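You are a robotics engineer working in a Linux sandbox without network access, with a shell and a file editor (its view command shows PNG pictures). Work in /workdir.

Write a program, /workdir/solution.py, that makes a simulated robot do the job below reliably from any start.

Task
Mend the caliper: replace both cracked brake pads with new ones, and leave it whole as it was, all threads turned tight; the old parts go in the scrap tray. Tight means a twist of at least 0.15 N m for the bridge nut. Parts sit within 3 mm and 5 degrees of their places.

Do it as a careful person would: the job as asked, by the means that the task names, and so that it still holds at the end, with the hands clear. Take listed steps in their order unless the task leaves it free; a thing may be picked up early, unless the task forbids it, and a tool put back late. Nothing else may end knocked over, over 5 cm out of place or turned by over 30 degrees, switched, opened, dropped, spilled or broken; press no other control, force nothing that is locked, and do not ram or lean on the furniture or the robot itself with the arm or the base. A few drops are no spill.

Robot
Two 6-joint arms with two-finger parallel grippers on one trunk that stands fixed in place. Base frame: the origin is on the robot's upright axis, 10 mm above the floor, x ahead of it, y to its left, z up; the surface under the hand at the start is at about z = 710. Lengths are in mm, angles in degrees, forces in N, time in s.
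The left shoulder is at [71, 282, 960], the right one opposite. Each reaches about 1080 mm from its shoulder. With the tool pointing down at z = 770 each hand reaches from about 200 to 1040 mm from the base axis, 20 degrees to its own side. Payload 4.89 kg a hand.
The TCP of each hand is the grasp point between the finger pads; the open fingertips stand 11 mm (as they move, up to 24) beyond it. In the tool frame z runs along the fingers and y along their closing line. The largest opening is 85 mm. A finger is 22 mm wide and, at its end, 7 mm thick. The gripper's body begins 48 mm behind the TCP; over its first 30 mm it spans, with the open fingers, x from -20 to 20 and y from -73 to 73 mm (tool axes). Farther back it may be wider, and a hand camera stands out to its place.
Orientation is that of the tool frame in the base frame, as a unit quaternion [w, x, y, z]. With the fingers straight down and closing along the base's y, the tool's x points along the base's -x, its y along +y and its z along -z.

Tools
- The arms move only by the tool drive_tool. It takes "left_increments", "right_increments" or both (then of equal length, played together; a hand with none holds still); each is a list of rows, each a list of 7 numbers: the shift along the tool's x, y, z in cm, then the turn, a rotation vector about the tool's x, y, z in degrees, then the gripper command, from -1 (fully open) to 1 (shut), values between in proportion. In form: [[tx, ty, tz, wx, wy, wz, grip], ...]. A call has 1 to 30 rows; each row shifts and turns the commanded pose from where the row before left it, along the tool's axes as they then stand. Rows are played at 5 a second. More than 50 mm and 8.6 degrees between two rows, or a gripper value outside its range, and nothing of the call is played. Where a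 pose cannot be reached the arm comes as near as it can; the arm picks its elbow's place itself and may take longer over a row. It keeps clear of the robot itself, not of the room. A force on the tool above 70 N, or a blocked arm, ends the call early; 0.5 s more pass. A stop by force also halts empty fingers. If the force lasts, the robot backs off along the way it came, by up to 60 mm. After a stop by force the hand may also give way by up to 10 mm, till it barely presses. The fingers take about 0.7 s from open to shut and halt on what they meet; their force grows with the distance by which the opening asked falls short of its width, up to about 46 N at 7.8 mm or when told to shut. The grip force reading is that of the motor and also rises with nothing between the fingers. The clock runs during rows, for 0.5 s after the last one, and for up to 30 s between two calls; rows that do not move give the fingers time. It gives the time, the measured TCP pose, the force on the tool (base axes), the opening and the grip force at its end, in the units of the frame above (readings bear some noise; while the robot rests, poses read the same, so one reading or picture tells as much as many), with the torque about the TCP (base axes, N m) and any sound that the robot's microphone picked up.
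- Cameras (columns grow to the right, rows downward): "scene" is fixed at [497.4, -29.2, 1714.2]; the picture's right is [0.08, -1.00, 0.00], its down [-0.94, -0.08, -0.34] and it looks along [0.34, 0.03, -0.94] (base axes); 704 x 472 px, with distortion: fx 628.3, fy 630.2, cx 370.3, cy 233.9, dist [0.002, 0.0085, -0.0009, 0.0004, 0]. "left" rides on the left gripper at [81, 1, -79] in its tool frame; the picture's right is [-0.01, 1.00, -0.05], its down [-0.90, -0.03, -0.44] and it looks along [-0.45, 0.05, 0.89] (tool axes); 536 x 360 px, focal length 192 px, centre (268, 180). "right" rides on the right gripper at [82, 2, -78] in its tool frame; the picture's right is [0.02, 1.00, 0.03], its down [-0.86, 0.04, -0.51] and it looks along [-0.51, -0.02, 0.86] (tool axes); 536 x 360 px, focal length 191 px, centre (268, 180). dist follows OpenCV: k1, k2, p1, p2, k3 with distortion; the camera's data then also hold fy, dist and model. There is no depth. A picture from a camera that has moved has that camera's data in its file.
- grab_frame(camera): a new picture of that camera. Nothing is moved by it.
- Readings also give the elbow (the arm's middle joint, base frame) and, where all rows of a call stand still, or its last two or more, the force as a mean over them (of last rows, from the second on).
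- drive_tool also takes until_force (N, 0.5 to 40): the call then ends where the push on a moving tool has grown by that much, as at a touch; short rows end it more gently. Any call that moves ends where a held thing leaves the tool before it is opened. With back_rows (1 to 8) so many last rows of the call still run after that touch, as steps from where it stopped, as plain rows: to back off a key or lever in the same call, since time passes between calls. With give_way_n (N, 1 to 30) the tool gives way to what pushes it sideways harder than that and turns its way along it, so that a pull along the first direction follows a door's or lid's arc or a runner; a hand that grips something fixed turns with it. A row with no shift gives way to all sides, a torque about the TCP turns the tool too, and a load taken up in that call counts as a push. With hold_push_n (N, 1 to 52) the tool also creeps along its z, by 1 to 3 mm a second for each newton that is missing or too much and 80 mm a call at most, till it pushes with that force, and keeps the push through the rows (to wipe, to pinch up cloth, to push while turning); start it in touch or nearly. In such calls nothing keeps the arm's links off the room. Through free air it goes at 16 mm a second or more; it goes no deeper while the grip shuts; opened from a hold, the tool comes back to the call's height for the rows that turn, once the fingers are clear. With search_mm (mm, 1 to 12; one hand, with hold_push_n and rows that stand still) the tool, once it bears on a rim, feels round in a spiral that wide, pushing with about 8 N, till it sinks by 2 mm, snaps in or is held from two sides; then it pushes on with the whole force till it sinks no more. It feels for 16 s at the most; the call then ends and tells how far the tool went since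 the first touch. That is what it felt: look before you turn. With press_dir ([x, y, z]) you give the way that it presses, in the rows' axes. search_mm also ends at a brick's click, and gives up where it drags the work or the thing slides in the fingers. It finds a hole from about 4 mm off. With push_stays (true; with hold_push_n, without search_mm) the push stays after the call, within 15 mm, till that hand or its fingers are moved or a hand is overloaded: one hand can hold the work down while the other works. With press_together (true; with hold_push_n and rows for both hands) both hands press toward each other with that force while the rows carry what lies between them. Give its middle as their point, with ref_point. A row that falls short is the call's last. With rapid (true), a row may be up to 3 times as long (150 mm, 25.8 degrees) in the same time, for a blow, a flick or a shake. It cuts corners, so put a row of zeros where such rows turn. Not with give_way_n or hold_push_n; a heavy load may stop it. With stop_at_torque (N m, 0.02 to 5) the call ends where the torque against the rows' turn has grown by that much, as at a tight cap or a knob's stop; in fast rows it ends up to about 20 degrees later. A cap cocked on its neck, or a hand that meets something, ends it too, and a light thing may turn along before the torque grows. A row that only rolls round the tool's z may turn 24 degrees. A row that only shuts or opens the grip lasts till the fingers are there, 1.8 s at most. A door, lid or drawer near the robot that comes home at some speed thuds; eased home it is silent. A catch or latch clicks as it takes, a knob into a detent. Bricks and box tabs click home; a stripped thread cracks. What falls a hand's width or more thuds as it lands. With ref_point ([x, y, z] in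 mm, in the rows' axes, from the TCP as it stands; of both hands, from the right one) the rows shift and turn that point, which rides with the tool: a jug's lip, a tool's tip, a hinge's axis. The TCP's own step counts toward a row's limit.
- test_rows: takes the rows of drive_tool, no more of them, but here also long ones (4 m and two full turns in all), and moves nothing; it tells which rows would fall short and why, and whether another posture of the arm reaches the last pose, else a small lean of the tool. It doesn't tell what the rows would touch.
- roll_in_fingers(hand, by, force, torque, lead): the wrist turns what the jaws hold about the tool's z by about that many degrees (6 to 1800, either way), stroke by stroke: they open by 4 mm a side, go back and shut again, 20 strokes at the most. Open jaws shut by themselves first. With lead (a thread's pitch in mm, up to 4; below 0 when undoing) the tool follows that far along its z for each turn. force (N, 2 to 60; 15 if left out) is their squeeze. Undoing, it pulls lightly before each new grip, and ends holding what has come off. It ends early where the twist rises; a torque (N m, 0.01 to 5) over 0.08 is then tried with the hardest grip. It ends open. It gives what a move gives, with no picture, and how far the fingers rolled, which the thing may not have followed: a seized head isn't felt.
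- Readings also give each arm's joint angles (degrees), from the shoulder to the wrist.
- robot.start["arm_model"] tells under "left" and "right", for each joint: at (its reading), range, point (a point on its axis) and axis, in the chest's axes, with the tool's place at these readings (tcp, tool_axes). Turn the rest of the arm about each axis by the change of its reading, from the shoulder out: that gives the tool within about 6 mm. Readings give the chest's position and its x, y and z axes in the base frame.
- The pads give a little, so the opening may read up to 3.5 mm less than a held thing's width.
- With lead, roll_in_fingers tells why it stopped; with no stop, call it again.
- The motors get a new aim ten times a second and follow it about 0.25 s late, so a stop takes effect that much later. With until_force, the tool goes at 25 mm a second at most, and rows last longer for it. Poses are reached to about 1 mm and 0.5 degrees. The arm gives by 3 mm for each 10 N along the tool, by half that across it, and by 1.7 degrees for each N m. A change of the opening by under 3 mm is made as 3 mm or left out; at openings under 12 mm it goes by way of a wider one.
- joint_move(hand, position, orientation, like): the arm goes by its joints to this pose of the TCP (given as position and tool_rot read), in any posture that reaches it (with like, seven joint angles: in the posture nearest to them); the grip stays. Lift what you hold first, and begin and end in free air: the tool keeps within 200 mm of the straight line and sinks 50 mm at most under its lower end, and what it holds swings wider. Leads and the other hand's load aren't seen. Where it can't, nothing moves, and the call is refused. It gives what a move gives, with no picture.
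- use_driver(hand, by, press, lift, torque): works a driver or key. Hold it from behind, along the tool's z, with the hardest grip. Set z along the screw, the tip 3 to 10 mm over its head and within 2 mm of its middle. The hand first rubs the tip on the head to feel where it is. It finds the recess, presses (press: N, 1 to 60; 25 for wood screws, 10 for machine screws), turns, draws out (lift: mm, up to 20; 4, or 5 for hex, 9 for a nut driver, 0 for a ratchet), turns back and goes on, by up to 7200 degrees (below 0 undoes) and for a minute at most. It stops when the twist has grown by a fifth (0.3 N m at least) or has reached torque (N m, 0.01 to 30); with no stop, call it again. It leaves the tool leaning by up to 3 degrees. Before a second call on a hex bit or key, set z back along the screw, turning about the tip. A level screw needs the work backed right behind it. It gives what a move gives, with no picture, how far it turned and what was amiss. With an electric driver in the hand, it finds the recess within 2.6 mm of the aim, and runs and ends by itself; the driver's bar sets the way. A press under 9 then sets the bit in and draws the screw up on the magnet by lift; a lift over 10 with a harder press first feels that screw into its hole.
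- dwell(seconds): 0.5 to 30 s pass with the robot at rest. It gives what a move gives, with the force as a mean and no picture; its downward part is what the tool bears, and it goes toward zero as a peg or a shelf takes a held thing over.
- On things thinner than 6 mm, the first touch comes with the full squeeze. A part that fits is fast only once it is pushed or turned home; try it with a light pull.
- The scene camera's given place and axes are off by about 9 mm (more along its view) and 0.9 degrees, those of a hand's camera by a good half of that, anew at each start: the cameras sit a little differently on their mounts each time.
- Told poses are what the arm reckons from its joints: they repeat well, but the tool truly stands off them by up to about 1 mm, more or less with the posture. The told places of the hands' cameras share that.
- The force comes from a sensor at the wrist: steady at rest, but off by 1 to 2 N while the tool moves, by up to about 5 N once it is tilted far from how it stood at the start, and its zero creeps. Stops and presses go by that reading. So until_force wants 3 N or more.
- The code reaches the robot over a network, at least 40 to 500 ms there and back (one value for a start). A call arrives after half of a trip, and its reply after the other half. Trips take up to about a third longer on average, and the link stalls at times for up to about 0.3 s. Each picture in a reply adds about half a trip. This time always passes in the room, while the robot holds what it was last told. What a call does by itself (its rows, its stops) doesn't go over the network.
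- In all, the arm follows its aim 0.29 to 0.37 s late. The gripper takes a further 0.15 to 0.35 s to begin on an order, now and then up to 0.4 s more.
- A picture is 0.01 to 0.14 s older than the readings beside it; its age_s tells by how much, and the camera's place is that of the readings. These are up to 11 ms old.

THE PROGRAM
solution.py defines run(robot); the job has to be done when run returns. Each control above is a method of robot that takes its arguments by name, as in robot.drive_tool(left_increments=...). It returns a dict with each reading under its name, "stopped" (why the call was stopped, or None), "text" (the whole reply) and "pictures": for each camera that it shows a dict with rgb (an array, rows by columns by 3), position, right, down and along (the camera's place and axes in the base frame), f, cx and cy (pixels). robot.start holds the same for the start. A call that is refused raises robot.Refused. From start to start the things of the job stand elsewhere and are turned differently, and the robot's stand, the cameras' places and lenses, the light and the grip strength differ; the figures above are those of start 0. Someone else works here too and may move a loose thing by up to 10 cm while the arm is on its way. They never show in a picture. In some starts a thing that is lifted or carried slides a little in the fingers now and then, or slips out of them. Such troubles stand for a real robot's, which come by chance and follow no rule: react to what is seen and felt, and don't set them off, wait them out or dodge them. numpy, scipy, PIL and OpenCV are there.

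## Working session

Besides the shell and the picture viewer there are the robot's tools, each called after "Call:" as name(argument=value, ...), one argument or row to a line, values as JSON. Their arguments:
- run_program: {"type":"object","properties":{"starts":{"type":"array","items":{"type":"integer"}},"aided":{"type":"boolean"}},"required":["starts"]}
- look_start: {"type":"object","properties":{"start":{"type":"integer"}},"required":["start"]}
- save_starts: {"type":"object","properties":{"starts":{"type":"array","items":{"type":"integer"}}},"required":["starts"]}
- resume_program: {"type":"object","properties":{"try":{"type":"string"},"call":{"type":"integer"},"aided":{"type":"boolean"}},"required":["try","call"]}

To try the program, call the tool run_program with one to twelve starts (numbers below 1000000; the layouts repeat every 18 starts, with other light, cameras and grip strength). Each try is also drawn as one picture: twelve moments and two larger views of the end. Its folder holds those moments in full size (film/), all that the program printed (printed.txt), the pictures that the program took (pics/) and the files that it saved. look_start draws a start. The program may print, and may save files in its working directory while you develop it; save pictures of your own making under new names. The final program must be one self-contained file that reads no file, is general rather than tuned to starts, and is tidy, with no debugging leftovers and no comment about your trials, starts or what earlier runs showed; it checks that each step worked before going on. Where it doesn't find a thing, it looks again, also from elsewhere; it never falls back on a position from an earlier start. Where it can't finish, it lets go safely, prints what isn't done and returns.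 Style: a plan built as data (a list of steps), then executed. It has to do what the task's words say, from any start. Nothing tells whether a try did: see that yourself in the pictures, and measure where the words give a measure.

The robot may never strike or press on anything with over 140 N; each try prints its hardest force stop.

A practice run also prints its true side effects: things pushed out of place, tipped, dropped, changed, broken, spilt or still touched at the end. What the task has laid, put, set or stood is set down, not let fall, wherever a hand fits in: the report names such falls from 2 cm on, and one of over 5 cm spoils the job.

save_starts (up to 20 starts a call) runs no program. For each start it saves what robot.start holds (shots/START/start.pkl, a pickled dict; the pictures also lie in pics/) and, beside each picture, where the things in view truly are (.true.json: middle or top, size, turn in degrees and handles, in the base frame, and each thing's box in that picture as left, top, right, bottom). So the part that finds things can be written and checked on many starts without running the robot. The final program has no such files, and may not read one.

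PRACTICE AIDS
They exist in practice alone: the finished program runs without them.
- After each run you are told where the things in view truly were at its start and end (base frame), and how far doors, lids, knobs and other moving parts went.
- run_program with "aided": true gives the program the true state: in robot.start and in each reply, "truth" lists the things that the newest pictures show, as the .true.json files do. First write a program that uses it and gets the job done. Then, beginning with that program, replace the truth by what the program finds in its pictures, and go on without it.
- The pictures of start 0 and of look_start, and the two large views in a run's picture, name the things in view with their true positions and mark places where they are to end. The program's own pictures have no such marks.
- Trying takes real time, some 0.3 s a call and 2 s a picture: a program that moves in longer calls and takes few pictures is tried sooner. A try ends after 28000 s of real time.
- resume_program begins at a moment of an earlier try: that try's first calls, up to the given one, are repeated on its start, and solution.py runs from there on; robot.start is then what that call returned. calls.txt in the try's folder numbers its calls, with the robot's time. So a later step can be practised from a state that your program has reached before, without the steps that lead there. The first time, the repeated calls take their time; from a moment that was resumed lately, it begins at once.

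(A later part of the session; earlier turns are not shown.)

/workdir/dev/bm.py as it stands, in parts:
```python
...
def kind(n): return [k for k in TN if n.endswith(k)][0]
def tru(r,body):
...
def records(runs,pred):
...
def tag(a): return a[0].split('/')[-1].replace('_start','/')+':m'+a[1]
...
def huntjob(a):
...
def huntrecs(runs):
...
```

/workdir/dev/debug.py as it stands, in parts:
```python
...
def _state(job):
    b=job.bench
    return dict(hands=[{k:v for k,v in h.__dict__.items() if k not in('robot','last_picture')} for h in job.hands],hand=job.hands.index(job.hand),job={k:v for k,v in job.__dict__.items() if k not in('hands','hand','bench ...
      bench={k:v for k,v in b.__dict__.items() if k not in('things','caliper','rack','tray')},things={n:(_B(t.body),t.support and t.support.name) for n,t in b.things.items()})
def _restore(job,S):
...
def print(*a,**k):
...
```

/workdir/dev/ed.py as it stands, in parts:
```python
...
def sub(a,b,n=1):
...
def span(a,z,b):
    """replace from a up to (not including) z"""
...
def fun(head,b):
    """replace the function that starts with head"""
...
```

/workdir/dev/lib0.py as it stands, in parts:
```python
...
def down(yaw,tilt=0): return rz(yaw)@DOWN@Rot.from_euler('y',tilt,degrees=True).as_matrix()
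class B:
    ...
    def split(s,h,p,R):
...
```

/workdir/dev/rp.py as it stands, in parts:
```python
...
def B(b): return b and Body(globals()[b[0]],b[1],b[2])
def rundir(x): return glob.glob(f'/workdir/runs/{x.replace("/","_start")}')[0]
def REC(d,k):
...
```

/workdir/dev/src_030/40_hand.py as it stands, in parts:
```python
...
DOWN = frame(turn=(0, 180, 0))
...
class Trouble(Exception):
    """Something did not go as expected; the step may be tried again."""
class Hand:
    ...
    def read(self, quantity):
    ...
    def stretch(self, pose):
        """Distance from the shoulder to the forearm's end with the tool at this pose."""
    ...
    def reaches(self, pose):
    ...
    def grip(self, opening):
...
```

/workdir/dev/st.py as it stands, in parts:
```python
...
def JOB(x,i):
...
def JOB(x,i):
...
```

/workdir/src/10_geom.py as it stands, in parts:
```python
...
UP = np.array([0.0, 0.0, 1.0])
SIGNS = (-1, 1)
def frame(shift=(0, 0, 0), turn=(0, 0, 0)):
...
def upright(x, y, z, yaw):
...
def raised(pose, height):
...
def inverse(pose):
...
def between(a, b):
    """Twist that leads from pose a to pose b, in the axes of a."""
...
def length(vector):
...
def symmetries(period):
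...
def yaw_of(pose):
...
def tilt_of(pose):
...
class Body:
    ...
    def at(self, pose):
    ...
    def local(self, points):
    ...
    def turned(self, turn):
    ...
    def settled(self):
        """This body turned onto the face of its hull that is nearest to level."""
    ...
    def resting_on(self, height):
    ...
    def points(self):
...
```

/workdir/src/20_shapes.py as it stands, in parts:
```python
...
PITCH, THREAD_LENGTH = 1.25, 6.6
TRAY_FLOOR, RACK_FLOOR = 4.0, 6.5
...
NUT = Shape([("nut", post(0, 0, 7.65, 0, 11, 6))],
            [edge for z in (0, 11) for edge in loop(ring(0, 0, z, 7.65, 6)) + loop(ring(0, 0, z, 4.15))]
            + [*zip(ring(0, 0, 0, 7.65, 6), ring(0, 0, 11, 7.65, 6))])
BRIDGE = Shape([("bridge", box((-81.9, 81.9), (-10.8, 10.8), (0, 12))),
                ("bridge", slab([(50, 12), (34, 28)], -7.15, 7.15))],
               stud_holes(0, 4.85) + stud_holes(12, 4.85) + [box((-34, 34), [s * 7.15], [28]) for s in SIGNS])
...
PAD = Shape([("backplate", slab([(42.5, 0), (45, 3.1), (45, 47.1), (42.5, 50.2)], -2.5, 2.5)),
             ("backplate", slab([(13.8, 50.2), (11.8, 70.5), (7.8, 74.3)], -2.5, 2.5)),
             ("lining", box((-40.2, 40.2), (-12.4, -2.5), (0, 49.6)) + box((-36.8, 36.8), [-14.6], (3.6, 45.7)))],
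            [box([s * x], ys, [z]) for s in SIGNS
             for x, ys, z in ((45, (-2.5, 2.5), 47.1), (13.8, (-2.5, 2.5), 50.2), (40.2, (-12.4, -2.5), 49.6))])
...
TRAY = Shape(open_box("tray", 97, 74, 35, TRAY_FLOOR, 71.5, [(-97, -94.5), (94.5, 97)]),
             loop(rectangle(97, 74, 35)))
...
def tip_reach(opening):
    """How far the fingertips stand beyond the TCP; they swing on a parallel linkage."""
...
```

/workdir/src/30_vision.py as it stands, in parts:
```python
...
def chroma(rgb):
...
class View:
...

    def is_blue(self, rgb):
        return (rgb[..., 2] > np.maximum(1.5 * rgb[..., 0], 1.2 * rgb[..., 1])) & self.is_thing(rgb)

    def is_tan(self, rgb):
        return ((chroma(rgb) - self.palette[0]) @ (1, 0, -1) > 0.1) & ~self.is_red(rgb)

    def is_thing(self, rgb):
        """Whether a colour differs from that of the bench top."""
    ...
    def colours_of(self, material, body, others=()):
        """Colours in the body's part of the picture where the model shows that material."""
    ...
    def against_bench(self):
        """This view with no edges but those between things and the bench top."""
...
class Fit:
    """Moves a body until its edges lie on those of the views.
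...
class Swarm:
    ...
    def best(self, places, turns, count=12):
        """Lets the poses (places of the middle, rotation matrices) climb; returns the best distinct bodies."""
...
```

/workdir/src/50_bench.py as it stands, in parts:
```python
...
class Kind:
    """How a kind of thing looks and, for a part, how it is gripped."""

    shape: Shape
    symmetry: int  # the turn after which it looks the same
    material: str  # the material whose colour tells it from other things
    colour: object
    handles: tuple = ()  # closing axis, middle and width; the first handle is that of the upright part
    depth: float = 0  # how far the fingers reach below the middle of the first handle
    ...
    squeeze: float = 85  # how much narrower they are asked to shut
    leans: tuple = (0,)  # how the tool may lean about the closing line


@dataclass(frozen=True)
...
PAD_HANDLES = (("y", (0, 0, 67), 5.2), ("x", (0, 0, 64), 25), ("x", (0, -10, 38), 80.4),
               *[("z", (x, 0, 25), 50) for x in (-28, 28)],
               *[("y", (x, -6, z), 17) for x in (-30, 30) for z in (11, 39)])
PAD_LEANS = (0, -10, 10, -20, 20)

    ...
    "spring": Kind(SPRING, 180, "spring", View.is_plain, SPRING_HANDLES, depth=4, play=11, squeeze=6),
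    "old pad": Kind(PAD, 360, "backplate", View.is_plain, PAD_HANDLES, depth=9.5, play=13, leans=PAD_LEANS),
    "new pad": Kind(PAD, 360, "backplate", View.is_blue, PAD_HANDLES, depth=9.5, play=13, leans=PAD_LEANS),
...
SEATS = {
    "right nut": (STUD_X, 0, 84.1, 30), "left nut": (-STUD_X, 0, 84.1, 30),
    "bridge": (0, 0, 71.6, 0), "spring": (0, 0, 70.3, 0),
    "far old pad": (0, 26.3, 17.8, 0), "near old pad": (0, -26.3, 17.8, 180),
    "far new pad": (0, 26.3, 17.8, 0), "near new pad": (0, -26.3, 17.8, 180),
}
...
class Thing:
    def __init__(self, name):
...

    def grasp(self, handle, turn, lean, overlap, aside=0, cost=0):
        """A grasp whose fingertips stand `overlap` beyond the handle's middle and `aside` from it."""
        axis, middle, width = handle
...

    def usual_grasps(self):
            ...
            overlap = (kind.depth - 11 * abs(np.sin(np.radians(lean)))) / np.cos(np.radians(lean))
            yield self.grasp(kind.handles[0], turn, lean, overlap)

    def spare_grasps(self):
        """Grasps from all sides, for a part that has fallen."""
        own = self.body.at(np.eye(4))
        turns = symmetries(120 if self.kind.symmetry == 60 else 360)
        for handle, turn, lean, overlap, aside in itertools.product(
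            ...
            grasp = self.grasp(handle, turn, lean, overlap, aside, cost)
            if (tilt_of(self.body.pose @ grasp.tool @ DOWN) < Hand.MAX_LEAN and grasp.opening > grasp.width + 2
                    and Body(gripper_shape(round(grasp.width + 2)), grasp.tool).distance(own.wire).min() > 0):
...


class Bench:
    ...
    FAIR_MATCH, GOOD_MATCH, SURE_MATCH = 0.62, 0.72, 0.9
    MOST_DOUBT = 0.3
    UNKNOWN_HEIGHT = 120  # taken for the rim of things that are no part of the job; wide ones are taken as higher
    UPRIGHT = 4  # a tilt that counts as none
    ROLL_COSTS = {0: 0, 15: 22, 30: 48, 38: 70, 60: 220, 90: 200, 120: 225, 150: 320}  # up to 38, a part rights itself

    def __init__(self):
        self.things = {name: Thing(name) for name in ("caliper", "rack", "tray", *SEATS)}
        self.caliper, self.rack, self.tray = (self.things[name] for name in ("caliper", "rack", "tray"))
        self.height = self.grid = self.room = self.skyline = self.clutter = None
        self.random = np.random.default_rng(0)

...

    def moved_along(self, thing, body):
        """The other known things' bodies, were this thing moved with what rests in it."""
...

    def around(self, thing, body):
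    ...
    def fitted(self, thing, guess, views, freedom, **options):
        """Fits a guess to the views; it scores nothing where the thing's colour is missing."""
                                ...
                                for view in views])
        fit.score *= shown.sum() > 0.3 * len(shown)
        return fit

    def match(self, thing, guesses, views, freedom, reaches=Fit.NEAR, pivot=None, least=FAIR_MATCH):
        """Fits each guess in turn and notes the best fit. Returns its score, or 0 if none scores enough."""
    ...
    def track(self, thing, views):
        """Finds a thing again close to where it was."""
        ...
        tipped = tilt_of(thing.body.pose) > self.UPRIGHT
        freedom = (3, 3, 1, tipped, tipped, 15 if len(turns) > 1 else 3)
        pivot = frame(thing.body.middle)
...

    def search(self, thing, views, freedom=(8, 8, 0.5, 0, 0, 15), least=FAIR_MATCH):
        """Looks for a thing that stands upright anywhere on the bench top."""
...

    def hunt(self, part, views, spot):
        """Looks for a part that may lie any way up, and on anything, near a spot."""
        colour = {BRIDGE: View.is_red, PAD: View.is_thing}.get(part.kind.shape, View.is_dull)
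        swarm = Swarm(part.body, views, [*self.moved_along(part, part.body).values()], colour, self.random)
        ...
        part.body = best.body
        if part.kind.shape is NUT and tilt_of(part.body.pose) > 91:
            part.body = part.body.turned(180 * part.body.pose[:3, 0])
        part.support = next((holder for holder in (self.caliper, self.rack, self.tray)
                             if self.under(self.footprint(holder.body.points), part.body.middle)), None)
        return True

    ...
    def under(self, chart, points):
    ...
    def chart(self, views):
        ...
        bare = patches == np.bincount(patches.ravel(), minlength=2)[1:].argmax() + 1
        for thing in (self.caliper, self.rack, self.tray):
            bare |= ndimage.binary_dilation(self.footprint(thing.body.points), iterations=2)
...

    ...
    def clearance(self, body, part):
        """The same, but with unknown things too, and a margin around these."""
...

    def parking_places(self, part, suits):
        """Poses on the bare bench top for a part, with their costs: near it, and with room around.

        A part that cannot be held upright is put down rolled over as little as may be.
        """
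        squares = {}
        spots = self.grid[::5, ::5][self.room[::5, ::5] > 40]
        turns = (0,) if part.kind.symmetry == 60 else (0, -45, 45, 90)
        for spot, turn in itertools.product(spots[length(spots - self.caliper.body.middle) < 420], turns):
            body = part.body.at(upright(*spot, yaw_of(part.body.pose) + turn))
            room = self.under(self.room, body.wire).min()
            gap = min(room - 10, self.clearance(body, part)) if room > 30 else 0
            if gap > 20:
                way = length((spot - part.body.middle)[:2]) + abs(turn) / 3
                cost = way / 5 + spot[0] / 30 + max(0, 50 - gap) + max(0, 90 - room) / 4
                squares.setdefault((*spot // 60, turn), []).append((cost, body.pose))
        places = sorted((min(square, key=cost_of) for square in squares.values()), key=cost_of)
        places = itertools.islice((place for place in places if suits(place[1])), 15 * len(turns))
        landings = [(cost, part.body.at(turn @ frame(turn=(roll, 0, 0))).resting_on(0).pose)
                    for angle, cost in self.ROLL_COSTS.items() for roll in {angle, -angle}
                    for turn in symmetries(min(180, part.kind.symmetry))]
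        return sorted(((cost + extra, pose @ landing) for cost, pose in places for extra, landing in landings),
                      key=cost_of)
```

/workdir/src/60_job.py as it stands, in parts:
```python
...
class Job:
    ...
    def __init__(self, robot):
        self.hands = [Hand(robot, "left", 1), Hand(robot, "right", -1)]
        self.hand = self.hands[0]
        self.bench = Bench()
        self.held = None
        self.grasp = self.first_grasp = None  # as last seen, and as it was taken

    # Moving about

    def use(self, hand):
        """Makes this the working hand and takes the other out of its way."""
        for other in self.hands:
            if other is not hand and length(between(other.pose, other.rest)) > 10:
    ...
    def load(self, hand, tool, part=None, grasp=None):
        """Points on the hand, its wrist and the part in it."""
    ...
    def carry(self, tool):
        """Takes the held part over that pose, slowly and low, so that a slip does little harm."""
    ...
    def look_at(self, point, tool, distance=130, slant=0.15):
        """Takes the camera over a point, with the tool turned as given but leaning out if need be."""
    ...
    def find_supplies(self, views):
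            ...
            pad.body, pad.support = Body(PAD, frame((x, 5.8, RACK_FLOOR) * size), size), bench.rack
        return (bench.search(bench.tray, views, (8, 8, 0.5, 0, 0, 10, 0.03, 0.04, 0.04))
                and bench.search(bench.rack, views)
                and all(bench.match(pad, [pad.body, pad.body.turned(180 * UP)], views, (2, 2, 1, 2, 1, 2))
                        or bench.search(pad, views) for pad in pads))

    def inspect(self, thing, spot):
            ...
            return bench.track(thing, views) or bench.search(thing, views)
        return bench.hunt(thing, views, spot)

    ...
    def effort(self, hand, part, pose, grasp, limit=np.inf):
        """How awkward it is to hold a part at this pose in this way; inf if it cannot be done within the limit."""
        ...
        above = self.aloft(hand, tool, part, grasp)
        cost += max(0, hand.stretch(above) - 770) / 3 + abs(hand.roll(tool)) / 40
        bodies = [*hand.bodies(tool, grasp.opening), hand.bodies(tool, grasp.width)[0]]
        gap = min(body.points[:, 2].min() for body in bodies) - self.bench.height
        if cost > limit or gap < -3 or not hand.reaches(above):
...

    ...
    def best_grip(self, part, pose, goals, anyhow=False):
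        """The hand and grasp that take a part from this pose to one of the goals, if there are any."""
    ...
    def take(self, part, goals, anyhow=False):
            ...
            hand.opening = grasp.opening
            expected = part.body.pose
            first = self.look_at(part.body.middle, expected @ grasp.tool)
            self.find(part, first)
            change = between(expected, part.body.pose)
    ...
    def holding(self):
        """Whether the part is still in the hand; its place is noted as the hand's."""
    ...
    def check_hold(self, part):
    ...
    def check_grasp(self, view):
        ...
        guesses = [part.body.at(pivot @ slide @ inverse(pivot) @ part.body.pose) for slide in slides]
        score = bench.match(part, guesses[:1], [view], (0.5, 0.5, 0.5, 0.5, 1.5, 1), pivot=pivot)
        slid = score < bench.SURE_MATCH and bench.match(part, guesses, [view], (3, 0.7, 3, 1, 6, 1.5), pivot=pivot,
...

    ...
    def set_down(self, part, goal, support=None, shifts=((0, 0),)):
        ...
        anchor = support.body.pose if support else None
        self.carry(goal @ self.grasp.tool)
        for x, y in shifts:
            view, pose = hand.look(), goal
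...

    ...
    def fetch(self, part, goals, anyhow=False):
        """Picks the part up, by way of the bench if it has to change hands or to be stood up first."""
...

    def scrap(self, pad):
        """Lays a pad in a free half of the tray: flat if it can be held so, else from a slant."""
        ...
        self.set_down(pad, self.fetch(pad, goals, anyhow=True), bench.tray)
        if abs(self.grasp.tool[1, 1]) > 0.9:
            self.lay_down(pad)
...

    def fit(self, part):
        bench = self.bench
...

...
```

View /workdir/dev/a.png

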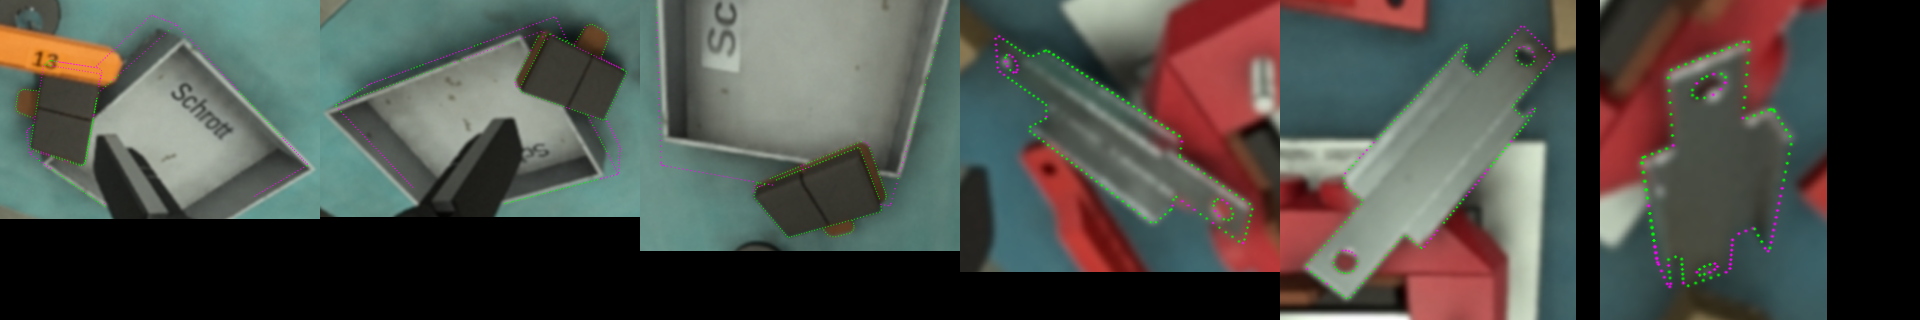

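```bash
cd /workdir && python - <<'E'
exec(open('/workdir/dev/ed.py').read())
sub('MOST_DOUBT = 0.3\n','MOST_DOUBT = 0.33\n')
sub('''        colour = {BRIDGE:''','''        for holder in self.holders:
            if length(holder.body.middle - spot) < 220:
                self.track(holder, views)
        colour = {BRIDGE:''')
sub('''        self.caliper, self.rack, self.tray = (self.things[name] for name in ("caliper", "rack", "tray"))
''','''        self.holders = self.caliper, self.rack, self.tray = [*self.things.values()][:3]
''')
sub('for holder in (self.caliper, self.rack, self.tray)\n','for holder in self.holders\n')
sub('for thing in (self.caliper, self.rack, self.tray):','for thing in self.holders:')
sub('return bench.hunt(thing, views, spot)','return any(bench.hunt(thing, views, spot) for _ in range(3))')
E
cat >> dev/bm.py <<'E'
def goals_for(job,p):
    b=job.bench
    if 'old' in p.name: return job.scrap_places(p) if hasattr(job,'scrap_places') else None
    seat=b.seat(p,THREAD_LENGTH if p.kind.shape is NUT else 0); return [(0,seat@t) for t in symmetries(p.kind.symmetry)]
def chain(job,p):
    """plays fetch() offline; parts settle on their nearest face"""
    b=job.bench; out=[]; t0=time.process_time(); goals=goals_for(job,p); anyhow='old' in p.name
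    def take(part,goals,anyhow=False):
        r=job.best_grip(part,part.body.pose,goals,anyhow)
        if not r: raise Trouble('reach')
        job.hand,job.grasp=r; out.append(f"{r[0].name[0]}w{r[1].width:.0f}l{tilt_of(part.body.pose@r[1].tool@DOWN):.0f}")
    def set_down(part,goal,*a):
        out[-1]+=f">l{tilt_of(goal@job.grasp.tool@DOWN):.0f}r{tilt_of(goal):.0f}"; body=part.body.at(goal)
        if tilt_of(goal)<(16 if p.kind.shape is PAD else 39): body=body.at(upright(*goal[:3,3],yaw_of(goal)))
        elif p.kind.shape is PAD: body=body.at(upright(*goal[:3,3],yaw_of(goal))@frame(turn=(90*np.sign(goal[2,1]),0,0)))
        part.body=body.settled().resting_on(b.height); part.support=None
    job.take=take; job.set_down=set_down; job.lift=job.release=lambda part:None
    try: g=job.fetch(p,goals,anyhow); ok=True
    except Trouble as e: ok=False; out.append(str(e)[-8:])
    return ok,' '.join(out)+f' {time.process_time()-t0:.0f}s'
def plan1(a):
    r,job,b,th,vs=huntjob(a); ok,pose,sup=pickle.load(open(f'{a[0]}/h{a[1]}.pkl','rb'))
    if not ok or tilt_of(pose)<4: return None
    th.body=th.body.at(pose); th.support=sup and b.things[sup]
    for o in b.things.values():
        if o is not th and o.name in SEATS and SEATS[o.name]==SEATS[th.name] and 'new' in th.name: o.body=o.body.at(frame((0,0,-500)))
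    return f'{tag(a)} {kind(th.name)} t{tilt_of(pose):.0f} {sup}',*chain(job,th)
if sys.argv[0].endswith('bm.py') and sys.argv[1]=='plan':
    for x in Pool().map(plan1,huntrecs(runs),1):
        if x: print(*x)
E
python - <<'E'
exec(open('/workdir/dev/ed.py').read())
span('    def scrap(self, pad):','''        if abs(self.grasp.tool[1, 1])''','''    def scrap_places(self, pad):
        """Poses in a free half of the tray: flat, or at a slant from which the pad can be laid down."""
        bench, tray = self.bench, self.bench.tray.body
        taken = [tray.local(part.body.middle)[0] for part in bench.things.values()
                 if part.support is bench.tray and part is not pad]
        goals = []
        for half, turn in itertools.product([-np.sign(taken[0])] if taken else SIGNS, symmetries(180)):
            pose = tray.pose @ frame((half * 45 * tray.size[0], 0, 0), (0, 0, 90)) @ turn
            for foot, roll in ((45, self.TRAY_LEAN), (37, 90), (-37, -90)):
                body = pad.body.at(pose @ frame((0, foot, 0), (roll, 0, 0)))
                goals.append((0, body.resting_on(tray.pose[2, 3] + TRAY_FLOOR).pose))
        return goals

    def scrap(self, pad):
        bench = self.bench
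        if pad.support is bench.tray and not self.holding() and bench.tray.body.local(pad.body.middle)[2] < 30:
            return
        self.set_down(pad, self.fetch(pad, self.scrap_places(pad), anyhow=True), bench.tray)
''')
E
python dev/bm.py hunt 028,029,030; time python dev/bm.py plan 029
```

```text
42 of 44
029/10:m42 old pad NO [(0.41, 0.78), 0.58] e150.5 tilt 17/118 off 52 7s
029/11:m146 nut NO [(0.36, 0.76), 0.38] e321.6 tilt 0/0 off 322 6s
029/1:m9 nut t90 None False reach 6s
029/1:m16 nut t90 None False reach 7s
029/1:m22 nut t90 None False reach 5s
029/1:m48 nut t90 None False reach 6s
029/1:m66 old pad t47 caliper True lw5l47 0s
029/10:m51 old pad t90 tray True rw76l0 1s
029/10:m66 new pad t106 None False reach 5s
029/11:m21 bridge t77 caliper True lw27l13>l52r38 lw13l0 15s
029/11:m101 bridge t172 caliper False lw20l8>l30r150 lw20l0>l30r150 lw20l0>l30r150 lw20l0>l30r150 as to be 40s
029/11:m108 bridge t103 None True lw27l13>l52r38 lw13l0 7s
029/4:m109 nut t90 None True lw14l45>l7r38 rw12l0 10s
029/7:m22 bridge t90 caliper True lw28l0>l52r38 lw14l0 9s
029/7:m36 spring t35 caliper True lw41l35 0s
029/8:m15 nut t90 None True lw15l45>l15r30 lw13l0 8s
029/8:m25 nut t90 None True rw11l15>l45r90 rw15l0>l52r38 rw13l0 21s
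real	1m18.457s
user	2m19.327s
sys	0m0.108s
```

```bash
cd /workdir && cat > dev/t3.py <<'E'
exec(open('/workdir/dev/bm.py').read())
from collections import Counter
for x,k in (('029/1','16'),('029/1','48'),('029/8','25'),('029/10','66'),('029/11','101')):
    r,job,b,th,vs=huntjob((rundir(x),k)); th.body=th.body.at(pickle.load(open(f'{rundir(x)}/h{k}.pkl','rb'))[1]); P=th.body.pose
    G=list(th.spare_grasps()); print(x,k,th.body.middle,'axis',P[:3,2],'x',P[:3,0],'low',round(th.body.points[:,2].min()-b.height,1),'gap',round(b.clearance(th.body,th)),Counter(round(g.width) for g in G))
    for h in job.hands:
        F=[g for g in G if h.reaches(P@g.tool)]; F2=[g for g in F if job.effort(h,th,P,g)<np.inf]
        print('  ',h.name,len(F),sorted({(round(g.width),round(tilt_of(P@g.tool@DOWN)*np.sign((P@g.tool)[2,0]))) for g in F2}))
    print('  places',len(b.parking_places(th,lambda pose:job.best_grip(th,pose,goals_for(job,th)))))
r,job,b,th,vs=huntjob((rundir('029/10'),'42')); print([b.fitted(b.tray,b.tray.body,[v.against_bench() for v in vs],(3,3,1,0,0,3),reaches=np.maximum(R,2.5)).score for R in (Fit.NEAR,Fit.FAR,(25,18)+Fit.FAR)])
E
python dev/t3.py
```

```text
029/1 16 [840.   325.88 733.65] axis [-0.24 -0.97  0.  ] x [ 0.48 -0.12 -0.87] low -0.0 gap 48 Counter({10: 252, 12: 168, 14: 84})
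   left 348 [(10, 0), (10, 15), (10, 30), (14, -30), (14, -15), (14, 0), (14, 15), (14, 30), (14, 45)]
   right 0 []
  places 1350
029/1 48 [ 857.64 -101.31  733.67] axis [-0.22  0.97 -0.  ] x [ 0.49  0.11 -0.87] low -0.0 gap 38 Counter({10: 252, 12: 168, 14: 84})
   left 192 [(10, 30), (10, 45), (14, 30)]
   right 240 [(10, -15), (10, 0), (14, -30), (14, -15), (14, 0), (14, 15), (14, 30), (14, 45)]
  places 1350
029/8 25 [ 591.95 -137.89  720.11] axis [-0.88 -0.48  0.  ] x [-0.24  0.44  0.87] low -0.0 gap 21 Counter({11: 252, 13: 168, 15: 84})
   left 418 [(11, -30), (11, -15), (11, 0), (11, 15), (11, 30), (11, 45), (15, -30), (15, -15), (15, 0), (15, 15), (15, 30), (15, 45)]
   right 438 [(11, -30), (11, -15), (11, 0), (11, 15), (11, 30), (11, 45), (15, -30), (15, -15), (15, 0), (15, 15), (15, 30), (15, 45)]
  places 1350
029/10 66 [748.86 312.94 737.94] axis [ 0.01  0.96 -0.27] x [-1.    0.02  0.05] low 0.0 gap -5 Counter({47: 108, 24: 42})
   left 90 []
   right 0 []
  places 1170
029/11 101 [790.86  15.36 808.61] axis [ 0.12 -0.08 -0.99] x [-0.22  0.97 -0.11] low 65.7 gap -2 Counter({20: 252})
   left 204 [(20, -51), (20, -37), (20, -24), (20, -22), (20, -10), (20, -8), (20, 8), (20, 10), (20, 22), (20, 24), (20, 37), (20, 51)]
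   right 224 [(20, -39), (20, -37), (20, -24), (20, -22), (20, -10), (20, -8), (20, 8), (20, 10), (20, 22), (20, 24), (20, 37), (20, 39), (20, 51)]
  places 1800
[np.float64(0.39862317970030636), np.float64(0.6063628224921889), np.float64(0.6650993350260456)]
```

```bash
cd /workdir && python - <<'E'
exec(open('/workdir/dev/ed.py').read())
sub('''            if length(holder.body.middle - spot) < 220:
                self.track(holder, views)
''','''            if length(holder.body.middle - spot) < 220 and not self.track(holder, views):
                self.match(holder, [holder.body], views, (9, 9, 0, 0, 0, 5), reaches=(25, 18, *Fit.FAR))
''')
sub('''        if part.kind.shape is NUT and tilt_of(part.body.pose) > 91:
            part.body = part.body.turned(180 * part.body.pose[:3, 0])
''','''        if part.kind.shape is NUT:  # of its like poses, take one with z up and x level
            body = best.body.turned(180 * best.body.pose[:3, 0] * (tilt_of(best.body.pose) > 90))
            part.body = min((body.at(body.pose @ turn) for turn in symmetries(120)), key=lambda b: abs(b.pose[2, 0]))
''')
span('''        turns = symmetries(120 if self.kind''','''            if (tilt_of(self.body.pose @ grasp''','''        for handle, lean, overlap, aside in itertools.product(self.kind.handles, range(0, 360, 15), (7, 3), (0, -7, 7)):
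            grasp = self.grasp(handle, lean, overlap, aside, cost=7 - overlap + abs(aside) + abs(handle[1][0]) / 8)
''')
sub('def grasp(self, handle, turn, lean, overlap, aside=0, cost=0):','def grasp(self, handle, lean, overlap, aside=0, turn=np.eye(4), cost=0):')
sub('self.grasp(kind.handles[0], turn, lean, overlap)','self.grasp(kind.handles[0], lean, overlap, turn=turn)')
E
cat >> dev/bm.py <<'E'
def synth1(a):
    x,step,name,roll,seed=a; job=JOB(x,step); b=job.bench; p=b.things[name]; rnd=np.random.default_rng(seed); A=p.body.middle; Z=b.seat(p)[:3,3]
    for _ in range(999):
        s=A+(Z-A)*rnd.random()+rnd.normal(0,35,3); yaw=rnd.uniform(0,360) if 'nut' in name else yaw_of(p.body.pose)+rnd.normal(0,40)
        body=p.body.at(upright(0,0,0,yaw)@frame(turn=(roll,0,0))); body=body.at(frame(s-body.middle)@body.pose).resting_on(b.height)
        if b.clearance(body,p)>1: break
        body=body.resting_on(b.height+6.9*p.body.size[0])
        if (abs(b.caliper.body.local(body.points)[:,:2])<(115,85)).all() and b.clearance(body,p)>0: break
    p.body=body; p.support=None; g=b.clearance(body.at(raised(body.pose,8)),p)
    return f'{x} {name} r{roll} s{seed} gap{g:.0f}',*chain(job,p)
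if sys.argv[0].endswith('bm.py') and sys.argv[1]=='synth':
    X=[d[-11:].replace('_start','/') for d in sorted(glob.glob('/workdir/runs/030_start*')) if d[-2:]!='51']
    for c in runs:
        step,name,roll=c.split(':'); R=Pool().map(synth1,[(x,step,name,int(roll),i) for i,x in enumerate(X*2)],1); print(c,sum(r[1] for r in R),'of',len(R),np.bincount([r[2].count('>') for r in R if r[1]]),[r[2] for r in R if r[1]][:3])
        print('   ',[r[0].replace(name,'').replace('030/','')+' '+r[2][:34] for r in R if not r[1]][:9])
E
time python dev/bm.py synth "11:left nut:90,7:far new pad:90,7:far new pad:-90"
```

```text
11:left nut:90 22 of 22 [ 0 18  4] ['lw10l0>l0r90 lw14l0>l52r38 lw12l0 9s', 'rw14l0>l52r38 rw13l0 7s', 'rw14l45>l15r30 rw12l0 6s']
    []
7:far new pad:90 18 of 22 [ 0 14  3  1] ['lw23l45>l45r0 lw5l20>l20r0 lw5l0 10s', 'lw24l45>l45r0 rw5l20 6s', 'lw24l45>l45r0 lw5l0 5s']
    ['38  r90 s1 gap4 reach 5s', '49  r90 s8 gap4 lw50l0>l0r90 lw50l0>l0r90 lw50l0>l', '36  r90 s11 gap4 lw46l15>l15r90 lw46l0>l0r90 lw46l0', '38  r90 s12 gap-1 reach 5s']
7:far new pad:-90 16 of 22 [ 0 13  1  2] ['lw75l15>l45r30 lw46l0>l0r90 lw75l45>l30r15 lw5l0 18s', 'lw48l30>l41r120 lw77l45>l45r0 lw5l10 11s', 'rw77l45>l30r15 rw5l20 6s']
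    ['46  r-90 s5 gap2 lw76l15>l45r30 lw76l15>l45r30 lw76', '47  r-90 s6 gap6 lw47l0>l0r90 lw75l15>l45r30 lw75l0', '36  r-90 s11 gap2 lw75l15>l15r90 lw75l15>l15r90 lw75', '38  r-90 s12 gap-14 reach 6s', '45  r-90 s15 gap5 lw79l15>l45r30 lw79l15>l45r30 lw79', '49  r-90 s19 gap11 lw81l30>l30r30 lw81l0>l0r90 lw81l0']
real	4m49.820s
user	9m0.239s
sys	0m15.637s
```

```bash
cd /workdir && python - <<'E'
exec(open('/workdir/dev/ed.py').read())
fun('def parking_places(','''
    def parking_places(self, part, suits):
        """Poses on the bare bench top for a part, with their costs: near it, and with room around.

        A part that cannot be held upright is put down rolled over as little as may be. If it
        will not right itself from there, its top is to point to the robot, with plenty of room.
        """
        squares = {}
        spots = self.grid[::5, ::5][self.room[::5, ::5] > 40]
        turns = (0,) if part.kind.symmetry == 60 else (0, -45, 45, 90)
        for spot, turn in itertools.product(spots[length(spots - self.caliper.body.middle) < 420], turns):
            body = part.body.at(upright(*spot, yaw_of(part.body.pose) + turn))
            room = self.under(self.room, body.wire).min()
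            gap = min(room - 10, self.clearance(body, part)) if room > 30 else 0
            if gap > 20:
                way = length((spot - part.body.middle)[:2]) + abs(turn) / 3
                cost = way / 5 + spot[0] / 30 + max(0, 50 - gap) + max(0, 90 - room) / 4
                squares.setdefault((*spot // 60, turn), []).append((cost, body.pose))
        places = sorted((min(square, key=cost_of) for square in squares.values()), key=cost_of)
        places = itertools.islice((place for place in places if suits(place[1])), 15 * len(turns))
        landings = [(abs(roll), part.body.at(turn @ frame(turn=(roll, 0, 0))).resting_on(0).pose)
                    for roll in {s * roll for s in SIGNS for roll in self.ROLLS}
                    for turn in symmetries(min(180, part.kind.symmetry))]
        goals = []
        for (cost, place), (roll, landing) in itertools.product(places, landings):
            pose = place @ landing
            lying = 300 + 2 * abs(roll - 90) + 60 * pose[0, 2] + pose[0, 3] / 5
            goals.append((cost + (1.7 * roll if roll <= part.kind.rights_from else lying), pose))
        return sorted(goals, key=cost_of)
''')
span('    ROLL_COSTS = ','\n\n    def __init__(self):\n        self.things','    ROLLS = (0, 15, 30, 38, 60, 90, 120, 150)')
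sub('''    leans: tuple = (0,)  # how the tool may lean about the closing line
''','''    leans: tuple = (0,)  # how the tool may lean about the closing line
    rights_from: float = 38  # how far it may be rolled over and still fall back on its foot
''')
span('PAD_LEANS = ','\n\nKINDS','PAD_GRIP = dict(handles=PAD_HANDLES, depth=9.5, play=13, leans=(0, -10, 10, -20, 20), rights_from=0)')
sub('PAD_HANDLES, depth=9.5, play=13, leans=PAD_LEANS)','**PAD_GRIP)',2)
sub('''        for handle, lean, overlap, aside in itertools.product(self.kind.handles, range(0, 360, 15), (7, 3), (0, -7, 7)):
''','''        leans = np.arange(0, 360, 15 if self.kind.rights_from else 7.5)
        for handle, lean, overlap, aside in itertools.product(self.kind.handles, leans, (7, 3), (0, -7, 7)):
''')
E
timeout 560 python dev/bm.py synth "7:far new pad:-90"; cat dev/drop.py
```

```text
7:far new pad:-90 20 of 22 [ 0 12  8] ['lw75l0>l0r90 lw75l38>l53r0 lw5l0 14s', 'rw24l8>l8r90 rw77l52>l38r0 rw5l10 13s', 'rw77l38>l53r0 rw5l20 7s']
    ['43  r-90 s3 gap5 lw78l0>l0r90 lw78l0>l0r90 lw78l0>l', '38  r-90 s12 gap-14 reach 7s']
# development only: drops parts in mid-carry to exercise the recovery
_carry=Job.carry; _dropped=set(); _rng=[]
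def _dcarry(job,tool):
    hand,part=job.hand,job.held
    if not _rng: _rng.append(np.random.default_rng(int(abs(job.bench.caliper.body.pose[0,3])*1000)))
    rng=_rng[0]; first=_cur[0] not in _dropped; _dropped.add(_cur[0])
    if not first or rng.random()>float(_OPT.get('p',.4)) or _cur[0]<int(_OPT.get('from',0)): return _carry(job,tool)
    def follow(poses):
        del hand.follow
        k=int(rng.integers(0,max(1,len(poses)-2))); steps=[*map(between,[hand.pose,*poses],poses)]; shut=hand.opening
        if k>25: hand.drive(steps[:k-10]); steps=steps[k-10:]; k=10
        steps=steps[:k+3]; g=lambda o:1-2*min(o/85,1)
        hand.reply=_r.drive_tool(**{hand.name+'_increments':[[*map(float,s[:3]/10),*map(float,s[3:]),float(g(shut if i<k else job.grasp.width+8))] for i,s in enumerate(steps)]})
        hand.pose=functools.reduce(nudged,steps,hand.pose) if not hand.reply['stopped'] else hand.measured_pose(); hand.opening=job.grasp.width+8
        job.holding(); job.held=None; raise Trouble(f'DROP {part.name} {k}/{len(poses)}')
    hand.follow=follow
    return _carry(job,tool)
Job.carry=_dcarry
```

```bash
cd /workdir && grep -h -B1 "stopped: None" runs/029_start*/log.txt | sed 's/  */ /g' | cut -c1-420; ls runs/029_start1 | grep -v pkl; sed -n 209p runs/029_start1/calls.txt | cut -c1-300; cat > dev/t3.py <<'E'
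exec(open('/workdir/dev/bm.py').read()); out=[]
for a in records(['028','029','030'],lambda l:'new pad' in l and 'hunt' not in l)[::2]:
    r,b,th,vs=REC(*a); body=B(r['result']) if r['ok'] else B(r['guesses'][-1]); o=b.around(th,body); t=tru(r,body)
    if not t or length(body.middle-t['centre'])>5: continue
    C=np.vstack([v.colours_of('backplate',body,o) for v in vs]); v=vs[-1]
    if len(C): out.append((round(v.is_blue(C).mean(),2),round((C[:,2]>np.maximum(1.3*C[:,0],1.2*C[:,1])).mean(),2),tag(a),np.median(C,0).round().tolist()))
for x in sorted(out)[:6]: print(*x)
print(sorted(x[1] for x in out)[:3])
for d in sorted(glob.glob('/workdir/runs/0[23][089]_start*')):
    if os.path.exists(d+'/state1.pkl'): print([np.exp(h['palette'][1]-h['palette'][1][1]).round(2)[::2].tolist() for h in pickle.load(open(d+'/state1.pkl','rb'))['hands']][0],end='')
E
python dev/t3.py
```

```text
 #209 t527 r n14 d[-26. -27.9 114.1] wz-18 g20 p [797.9, -41.7, 881.9] F [-3.7, -2.4, 0.0] Mz 0.25 w 19.6 0.0 
>> the right arm was stopped: None [#209 t527]
--
 #277 t629 l n18 d[ 14.7 -22.6 145.7] wz43 g0 p [773.7, -146.2, 780.1] F [-2.3, 3.7, 18.8] Mz 0.23 w 48.8 58.7 
>> the left arm was stopped: None [#277 t629]
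calls.txt
film
film.png
log.txt
pics
printed.txt
solution.py
209 527.1 s drive_tool
0.28 0.56 030/51:m7 [76.0, 84.0, 115.0]
0.32 0.46 030/51:m11 [72.0, 84.0, 104.0]
0.32 0.48 030/51:m3 [65.0, 78.0, 100.0]
0.34 0.6 030/51:m15 [79.0, 86.0, 115.0]
0.35 0.71 029/7:m4 [44.0, 56.0, 71.0]
0.36 0.39 030/36:m4 [60.0, 62.0, 70.0]
[np.float64(0.39), np.float64(0.46), np.float64(0.48)]
[0.8199999928474426, 0.8700000047683716][0.800000011920929, 1.1299999952316284][0.699999988079071, 0.9399999976158142][0.7300000190734863, 0.9399999976158142][0.7900000214576721, 1.0399999618530273][0.7599999904632568, 0.9599999785423279][0.699999988079071, 1.0299999713897705][0.7400000095367432, 0.8299999833106995][0.7599999904632568, 0.7599999904632568][0.6800000071525574, 0.8799999952316284][0.7300000190734863, 0.9100000262260437][0.7400000095367432, 1.090000033378601][0.8100000023841858, 1.0][0.7799999713897705, 1.0099999904632568][0.8199999928474426, 0.9700000286102295][0.6000000238418579, 0.9399999976158142][0.8100000023841858, 0.8899999856948853][0.6899999976158142, 1.090000033378601][0.75, 0.949999988079071][0.7900000214576721, 0.9300000071525574]
```

```bash
cd /workdir && python - <<'E'
exec(open('/workdir/dev/ed.py').read())
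fun('def is_blue(','''
    def is_blue(self, rgb):
        tint = chroma(rgb) - self.palette[0]
        return (tint[..., 2] > np.maximum(tint[..., 0] + 0.25, tint[..., 1] + 0.15)) & self.is_thing(rgb)
''')
sub('shown.sum() > 0.3 * len(shown)','shown.sum() > 0.25 * len(shown)')
sub('freedom=(8, 8, 0.5, 0, 0, 15)','freedom=(8, 8, 0.1, 0, 0, 15)')
sub('(8, 8, 0.5, 0, 0, 10, 0.03, 0.04, 0.04)','(8, 8, 0.1, 0, 0, 10, 0.03, 0.04, 0.04)')
sub('views, (2, 2, 1, 2, 1, 2))','views, (2, 2, 0.2, 0, 0, 2))')
sub('''        freedom = (3, 3, 1, tipped, tipped,''','''        freedom = (3, 3, 0.15 if thing in (self.rack, self.tray) else 1, tipped, tipped,''')
span('''        self.grasp = self.first_grasp
        self.check_hold(part)''','''        score = bench.match(part, guesses[:1]''','''        self.grasp = self.first_grasp
        self.check_hold(part)
        pivot = tool @ frame((tip_reach(self.grasp.width) - part.kind.depth) * UP)
        slides = [frame((x, 0, z), (0, turn, 0))
                  for z in np.arange(0, part.kind.depth, 4) for turn in (0, -7, 7, -14, 14) for x in (0, -4, 4)]
        guesses = [part.body.at(pivot @ slide @ inverse(pivot) @ part.body.pose) for slide in slides]
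''')
sub('''  # as last seen, and as it was taken
''','''  # as last seen, and as it was taken
        self.aim = None  # the tool pose at which a part was last to be taken or put
        self.mishaps = []  # such poses that did not work out
''')
sub('''        cost += max(0, hand.stretch(above) - 770) / 3 + abs(hand.roll(tool)) / 40
''','''        cost += max(0, hand.stretch(above) - 770) / 3 + abs(hand.roll(tool)) / 40
        cost += sum(5 + tilt_of(tool @ DOWN) for aim in self.mishaps if length(between(aim, tool)) < 18)
''')
sub('''            expected = part.body.pose
            first = self.look_at(part.body.middle, expected @ grasp.tool)
''','''            expected, self.aim = part.body.pose, part.body.pose @ grasp.tool
            first = self.look_at(part.body.middle, self.aim)
''')
sub('''        self.carry(goal @ self.grasp.tool)
''','''        self.aim = goal @ self.grasp.tool
        self.carry(self.aim)
''')
sub('''        hand = self.hand
        if not self.holding():
            hand.grip(max(''','''        hand = self.hand
        if self.aim is not None:
            self.mishaps.append(self.aim)
        if not self.holding():
            hand.grip(max(''')
span('''        if pad.support is bench.tray and not self.holding() and''','    def fit(self, part)','''        if self.holding() or not bench.in_tray(pad):
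            self.set_down(pad, self.fetch(pad, self.scrap_places(pad), anyhow=True), bench.tray)
            by_its_faces = abs(self.grasp.tool[1, 1]) > 0.9
            (self.lay_down if by_its_faces else self.release)(pad)
        if not bench.in_tray(pad):
            raise Trouble(f"the {pad.name} is not in the tray")

''')
sub('''    def moved_along(self''','''    def in_tray(self, part):
        return (abs(self.tray.body.local(part.body.points)) < TRAY.points.max(0) + (2, 2, 15)).all()

    def moved_along(self''')
E
python dev/t3.py | head -4;  python dev/bm.py grasp 028,030; python dev/build.py dbg extra=dev/drop.py p=0.4 from=1
```

```text
0.42 0.71 029/7:m4 [44.0, 56.0, 71.0]
0.5 0.51 029/11:m3 [68.0, 86.0, 101.0]
0.54 0.46 030/51:m11 [72.0, 84.0, 104.0]
0.54 0.48 030/51:m3 [65.0, 78.0, 100.0]
nut      n58 rms [0.72 0.55 0.94 0.61] p95 [1.4 1.2 1.7 1.1]
bridge   n27 rms [0.55 0.45 0.92 0.41] p95 [0.9 0.8 1.6 0.7]
spring   n28 rms [0.44 0.32 0.62 0.42] p95 [0.8 0.5 1.2 0.7]
old pad  n29 rms [0.53 0.82 0.91 0.34] p95 [0.9 1.6 1.4 0.6]
new pad  n65 rms [0.82 0.39 2.49 0.49] p95 [0.9 0.8 2.8 0.9]
      030/41:m73 11.78 [-5.1  0.  18. ] 1.7
```

Call:
run_program(
  starts=[1,8],
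  aided=true,
)

```text
start 1: the program ran to its end; ended at 0 s after 2 calls; force stops 0; side effects: none; picture: runs/031_start1/film.png
truly, at the start (base frame, mm): new brake pad middle [751.0, 340.0, 768.0], turned 69.0 degrees; new brake pad middle [789.0, 439.0, 768.0], turned 69.0 degrees; pad spring middle [818.0, 73.0, 800.0], turned -88.0 degrees; caliper bridge middle [818.0, 73.0, 809.0], turned -88.0 degrees; bridge nut middle [815.0, 137.0, 812.0], turned -88.0 degrees; bridge nut middle [820.0, 8.0, 812.0], turned -88.0 degrees; cracked brake pad middle [837.0, 73.0, 780.0], turned -88.0 degrees; cracked brake pad middle [798.0, 72.0, 780.0], turned 92.0 degrees; scrap tray top [783.0, -253.0, 731.0], turned -97.0 degrees; pad rack middle [770.0, 391.0, 739.0], turned -111.0 degrees; scrap tray middle [783.0, -253.0, 744.0], turned -97.0 degrees; brake caliper middle [818.0, 73.0, 774.0], turned -88.0 degrees
truly, at the end (base frame, mm): new brake pad middle [751.0, 340.0, 768.0], turned 69.0 degrees; new brake pad middle [789.0, 439.0, 768.0], turned 69.0 degrees; pad spring middle [818.0, 73.0, 800.0], turned -88.0 degrees; caliper bridge middle [818.0, 73.0, 809.0], turned -88.0 degrees; bridge nut middle [815.0, 137.0, 812.0], turned -88.0 degrees; bridge nut middle [820.0, 8.0, 812.0], turned -88.0 degrees; cracked brake pad middle [837.0, 73.0, 780.0], turned -88.0 degrees; cracked brake pad middle [798.0, 72.0, 780.0], turned 92.0 degrees; scrap tray top [783.0, -253.0, 731.0], turned -97.0 degrees; pad rack middle [770.0, 391.0, 739.0], turned -111.0 degrees; scrap tray middle [783.0, -253.0, 744.0], turned -97.0 degrees; brake caliper middle [818.0, 73.0, 774.0], turned -88.0 degrees
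^^^^^^^^^^^^^^^^^^
_pickle.PicklingError: Can't pickle <class '<run_path>.Thing'>: import of module '<run_path>' failed

start 8: the program ran to its end; ended at 1 s after 2 calls; force stops 0; side effects: none; picture: runs/031_start8/film.png
truly, at the start (base frame, mm): new brake pad middle [600.0, 275.0, 756.0], turned -81.0 degrees; new brake pad middle [583.0, 384.0, 756.0], turned -81.0 degrees; pad spring middle [689.0, 38.0, 789.0], turned -111.0 degrees; caliper bridge middle [689.0, 38.0, 798.0], turned -111.0 degrees; bridge nut middle [712.0, 101.0, 802.0], turned -111.0 degrees; bridge nut middle [665.0, -25.0, 802.0], turned -111.0 degrees; cracked brake pad middle [707.0, 31.0, 768.0], turned -111.0 degrees; cracked brake pad middle [670.0, 45.0, 768.0], turned 69.0 degrees; scrap tray top [638.0, -267.0, 718.0], turned -75.0 degrees; pad rack middle [592.0, 330.0, 726.0], turned -81.0 degrees; scrap tray middle [638.0, -267.0, 731.0], turned -75.0 degrees; brake caliper middle [689.0, 38.0, 762.0], turned -111.0 degrees; socket wrench middle [839.0, -43.0, 777.0], turned -72.0 degrees; wrench stand middle [839.0, -43.0, 726.0], turned -72.0 degrees
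truly, at the end (base frame, mm): new brake pad middle [600.0, 275.0, 756.0], turned -81.0 degrees; new brake pad middle [583.0, 384.0, 756.0], turned -81.0 degrees; pad spring middle [689.0, 38.0, 789.0], turned -111.0 degrees; caliper bridge middle [689.0, 38.0, 798.0], turned -111.0 degrees; bridge nut middle [712.0, 101.0, 802.0], turned -111.0 degrees; bridge nut middle [665.0, -25.0, 802.0], turned -111.0 degrees; cracked brake pad middle [707.0, 31.0, 768.0], turned -111.0 degrees; cracked brake pad middle [670.0, 45.0, 768.0], turned 69.0 degrees; scrap tray top [638.0, -267.0, 718.0], turned -75.0 degrees; pad rack middle [592.0, 330.0, 726.0], turned -81.0 degrees; scrap tray middle [638.0, -267.0, 731.0], turned -75.0 degrees; brake caliper middle [689.0, 38.0, 762.0], turned -111.0 degrees; socket wrench middle [839.0, -43.0, 777.0], turned -72.0 degrees; wrench stand middle [839.0, -43.0, 726.0], turned -72.0 degrees
^^^^^^^^^^^^^^^^^^
_pickle.PicklingError: Can't pickle <class '<run_path>.Thing'>: import of module '<run_path>' failed
```

```bash
cd /workdir && sed -i "s/not in('things','caliper','rack','tray')/not in('things','caliper','rack','tray','holders')/" dev/debug.py && sed -i "s/job.held=None$/job.held=job.aim=None; job.mishaps=[]/" dev/st.py && python dev/build.py dbg extra=dev/drop.py p=0.45 from=1
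```

```text
(no output)
```

Call:
run_program(
  starts=[1,8],
  aided=true,
)

```text
start 1: the program ran to its end; ended at 1072 s after 343 calls; force stops 0; side effects: caliper spring on the floor; picture: runs/032_start1/film.png
truly, at the start (base frame, mm): new brake pad middle [751.0, 340.0, 768.0], turned 69.0 degrees; new brake pad middle [789.0, 439.0, 768.0], turned 69.0 degrees; pad spring middle [818.0, 73.0, 800.0], turned -88.0 degrees; caliper bridge middle [818.0, 73.0, 809.0], turned -88.0 degrees; bridge nut middle [815.0, 137.0, 812.0], turned -88.0 degrees; bridge nut middle [820.0, 8.0, 812.0], turned -88.0 degrees; cracked brake pad middle [837.0, 73.0, 780.0], turned -88.0 degrees; cracked brake pad middle [798.0, 72.0, 780.0], turned 92.0 degrees; scrap tray top [783.0, -253.0, 731.0], turned -97.0 degrees; pad rack middle [770.0, 391.0, 739.0], turned -111.0 degrees; scrap tray middle [783.0, -253.0, 744.0], turned -97.0 degrees; brake caliper middle [818.0, 73.0, 774.0], turned -88.0 degrees
truly, at the end (base frame, mm): new brake pad middle [751.0, 340.0, 768.0], turned 69.0 degrees; new brake pad middle [789.0, 439.0, 768.0], turned 69.0 degrees; pad spring middle [242.0, 264.0, 13.0], turned -176.0 degrees; caliper bridge middle [680.0, 79.0, 741.0], turned -88.0 degrees; bridge nut middle [834.0, 213.0, 733.0], turned 10.0 degrees; bridge nut middle [860.0, -100.0, 733.0], turned -28.0 degrees; cracked brake pad middle [837.0, 74.0, 780.0], turned -88.0 degrees; cracked brake pad middle [798.0, 72.0, 780.0], turned 92.0 degrees; scrap tray top [783.0, -253.0, 731.0], turned -97.0 degrees; pad rack middle [770.0, 391.0, 739.0], turned -111.0 degrees
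1#92 DROP left nut 16/23
4#195 DROP spring 12/33
4#219 the spring is not found
4#244 the spring is not found
4#269 the spring is not found
4#294 the spring is not found
4#319 the spring is not found
4#338 the spring is not found
4#343 Not done: take off the spring;

start 8: the program ran to its end; ended at 1034 s after 345 calls; force stops 0; side effects: none; picture: runs/032_start8/film.png
truly, at the start (base frame, mm): new brake pad middle [600.0, 275.0, 756.0], turned -81.0 degrees; new brake pad middle [583.0, 384.0, 756.0], turned -81.0 degrees; pad spring middle [689.0, 38.0, 789.0], turned -111.0 degrees; caliper bridge middle [689.0, 38.0, 798.0], turned -111.0 degrees; bridge nut middle [712.0, 101.0, 802.0], turned -111.0 degrees; bridge nut middle [665.0, -25.0, 802.0], turned -111.0 degrees; cracked brake pad middle [707.0, 31.0, 768.0], turned -111.0 degrees; cracked brake pad middle [670.0, 45.0, 768.0], turned 69.0 degrees; scrap tray top [638.0, -267.0, 718.0], turned -75.0 degrees; pad rack middle [592.0, 330.0, 726.0], turned -81.0 degrees; scrap tray middle [638.0, -267.0, 731.0], turned -75.0 degrees; brake caliper middle [689.0, 38.0, 762.0], turned -111.0 degrees; socket wrench middle [839.0, -43.0, 777.0], turned -72.0 degrees; wrench stand middle [839.0, -43.0, 726.0], turned -72.0 degrees
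truly, at the end (base frame, mm): new brake pad middle [600.0, 275.0, 756.0], turned -81.0 degrees; new brake pad middle [583.0, 384.0, 756.0], turned -81.0 degrees; pad spring middle [841.0, 241.0, 720.0], turned -110.0 degrees; caliper bridge middle [546.0, 134.0, 728.0], turned 17.0 degrees; bridge nut middle [700.0, 220.0, 719.0], turned -51.0 degrees; bridge nut middle [579.0, -99.0, 719.0], turned -51.0 degrees; cracked brake pad middle [707.0, 31.0, 768.0], turned -111.0 degrees; cracked brake pad middle [677.0, 60.0, 784.0], turned 77.0 degrees; scrap tray top [638.0, -267.0, 718.0], turned -75.0 degrees; pad rack middle [592.0, 330.0, 726.0], turned -81.0 degrees; scrap tray middle [638.0, -267.0, 731.0], turned -75.0 degrees
3#178 DROP bridge 15/27
4#197 DROP spring 1/23
5#233 DROP near old pad 8/26
5#251 the near old pad is not found
5#269 the near old pad is not found
5#287 the near old pad is not found
5#305 the near old pad is not found
5#323 the near old pad is not found
5#341 the near old pad is not found
5#345 Not done: scrap the near crack
```

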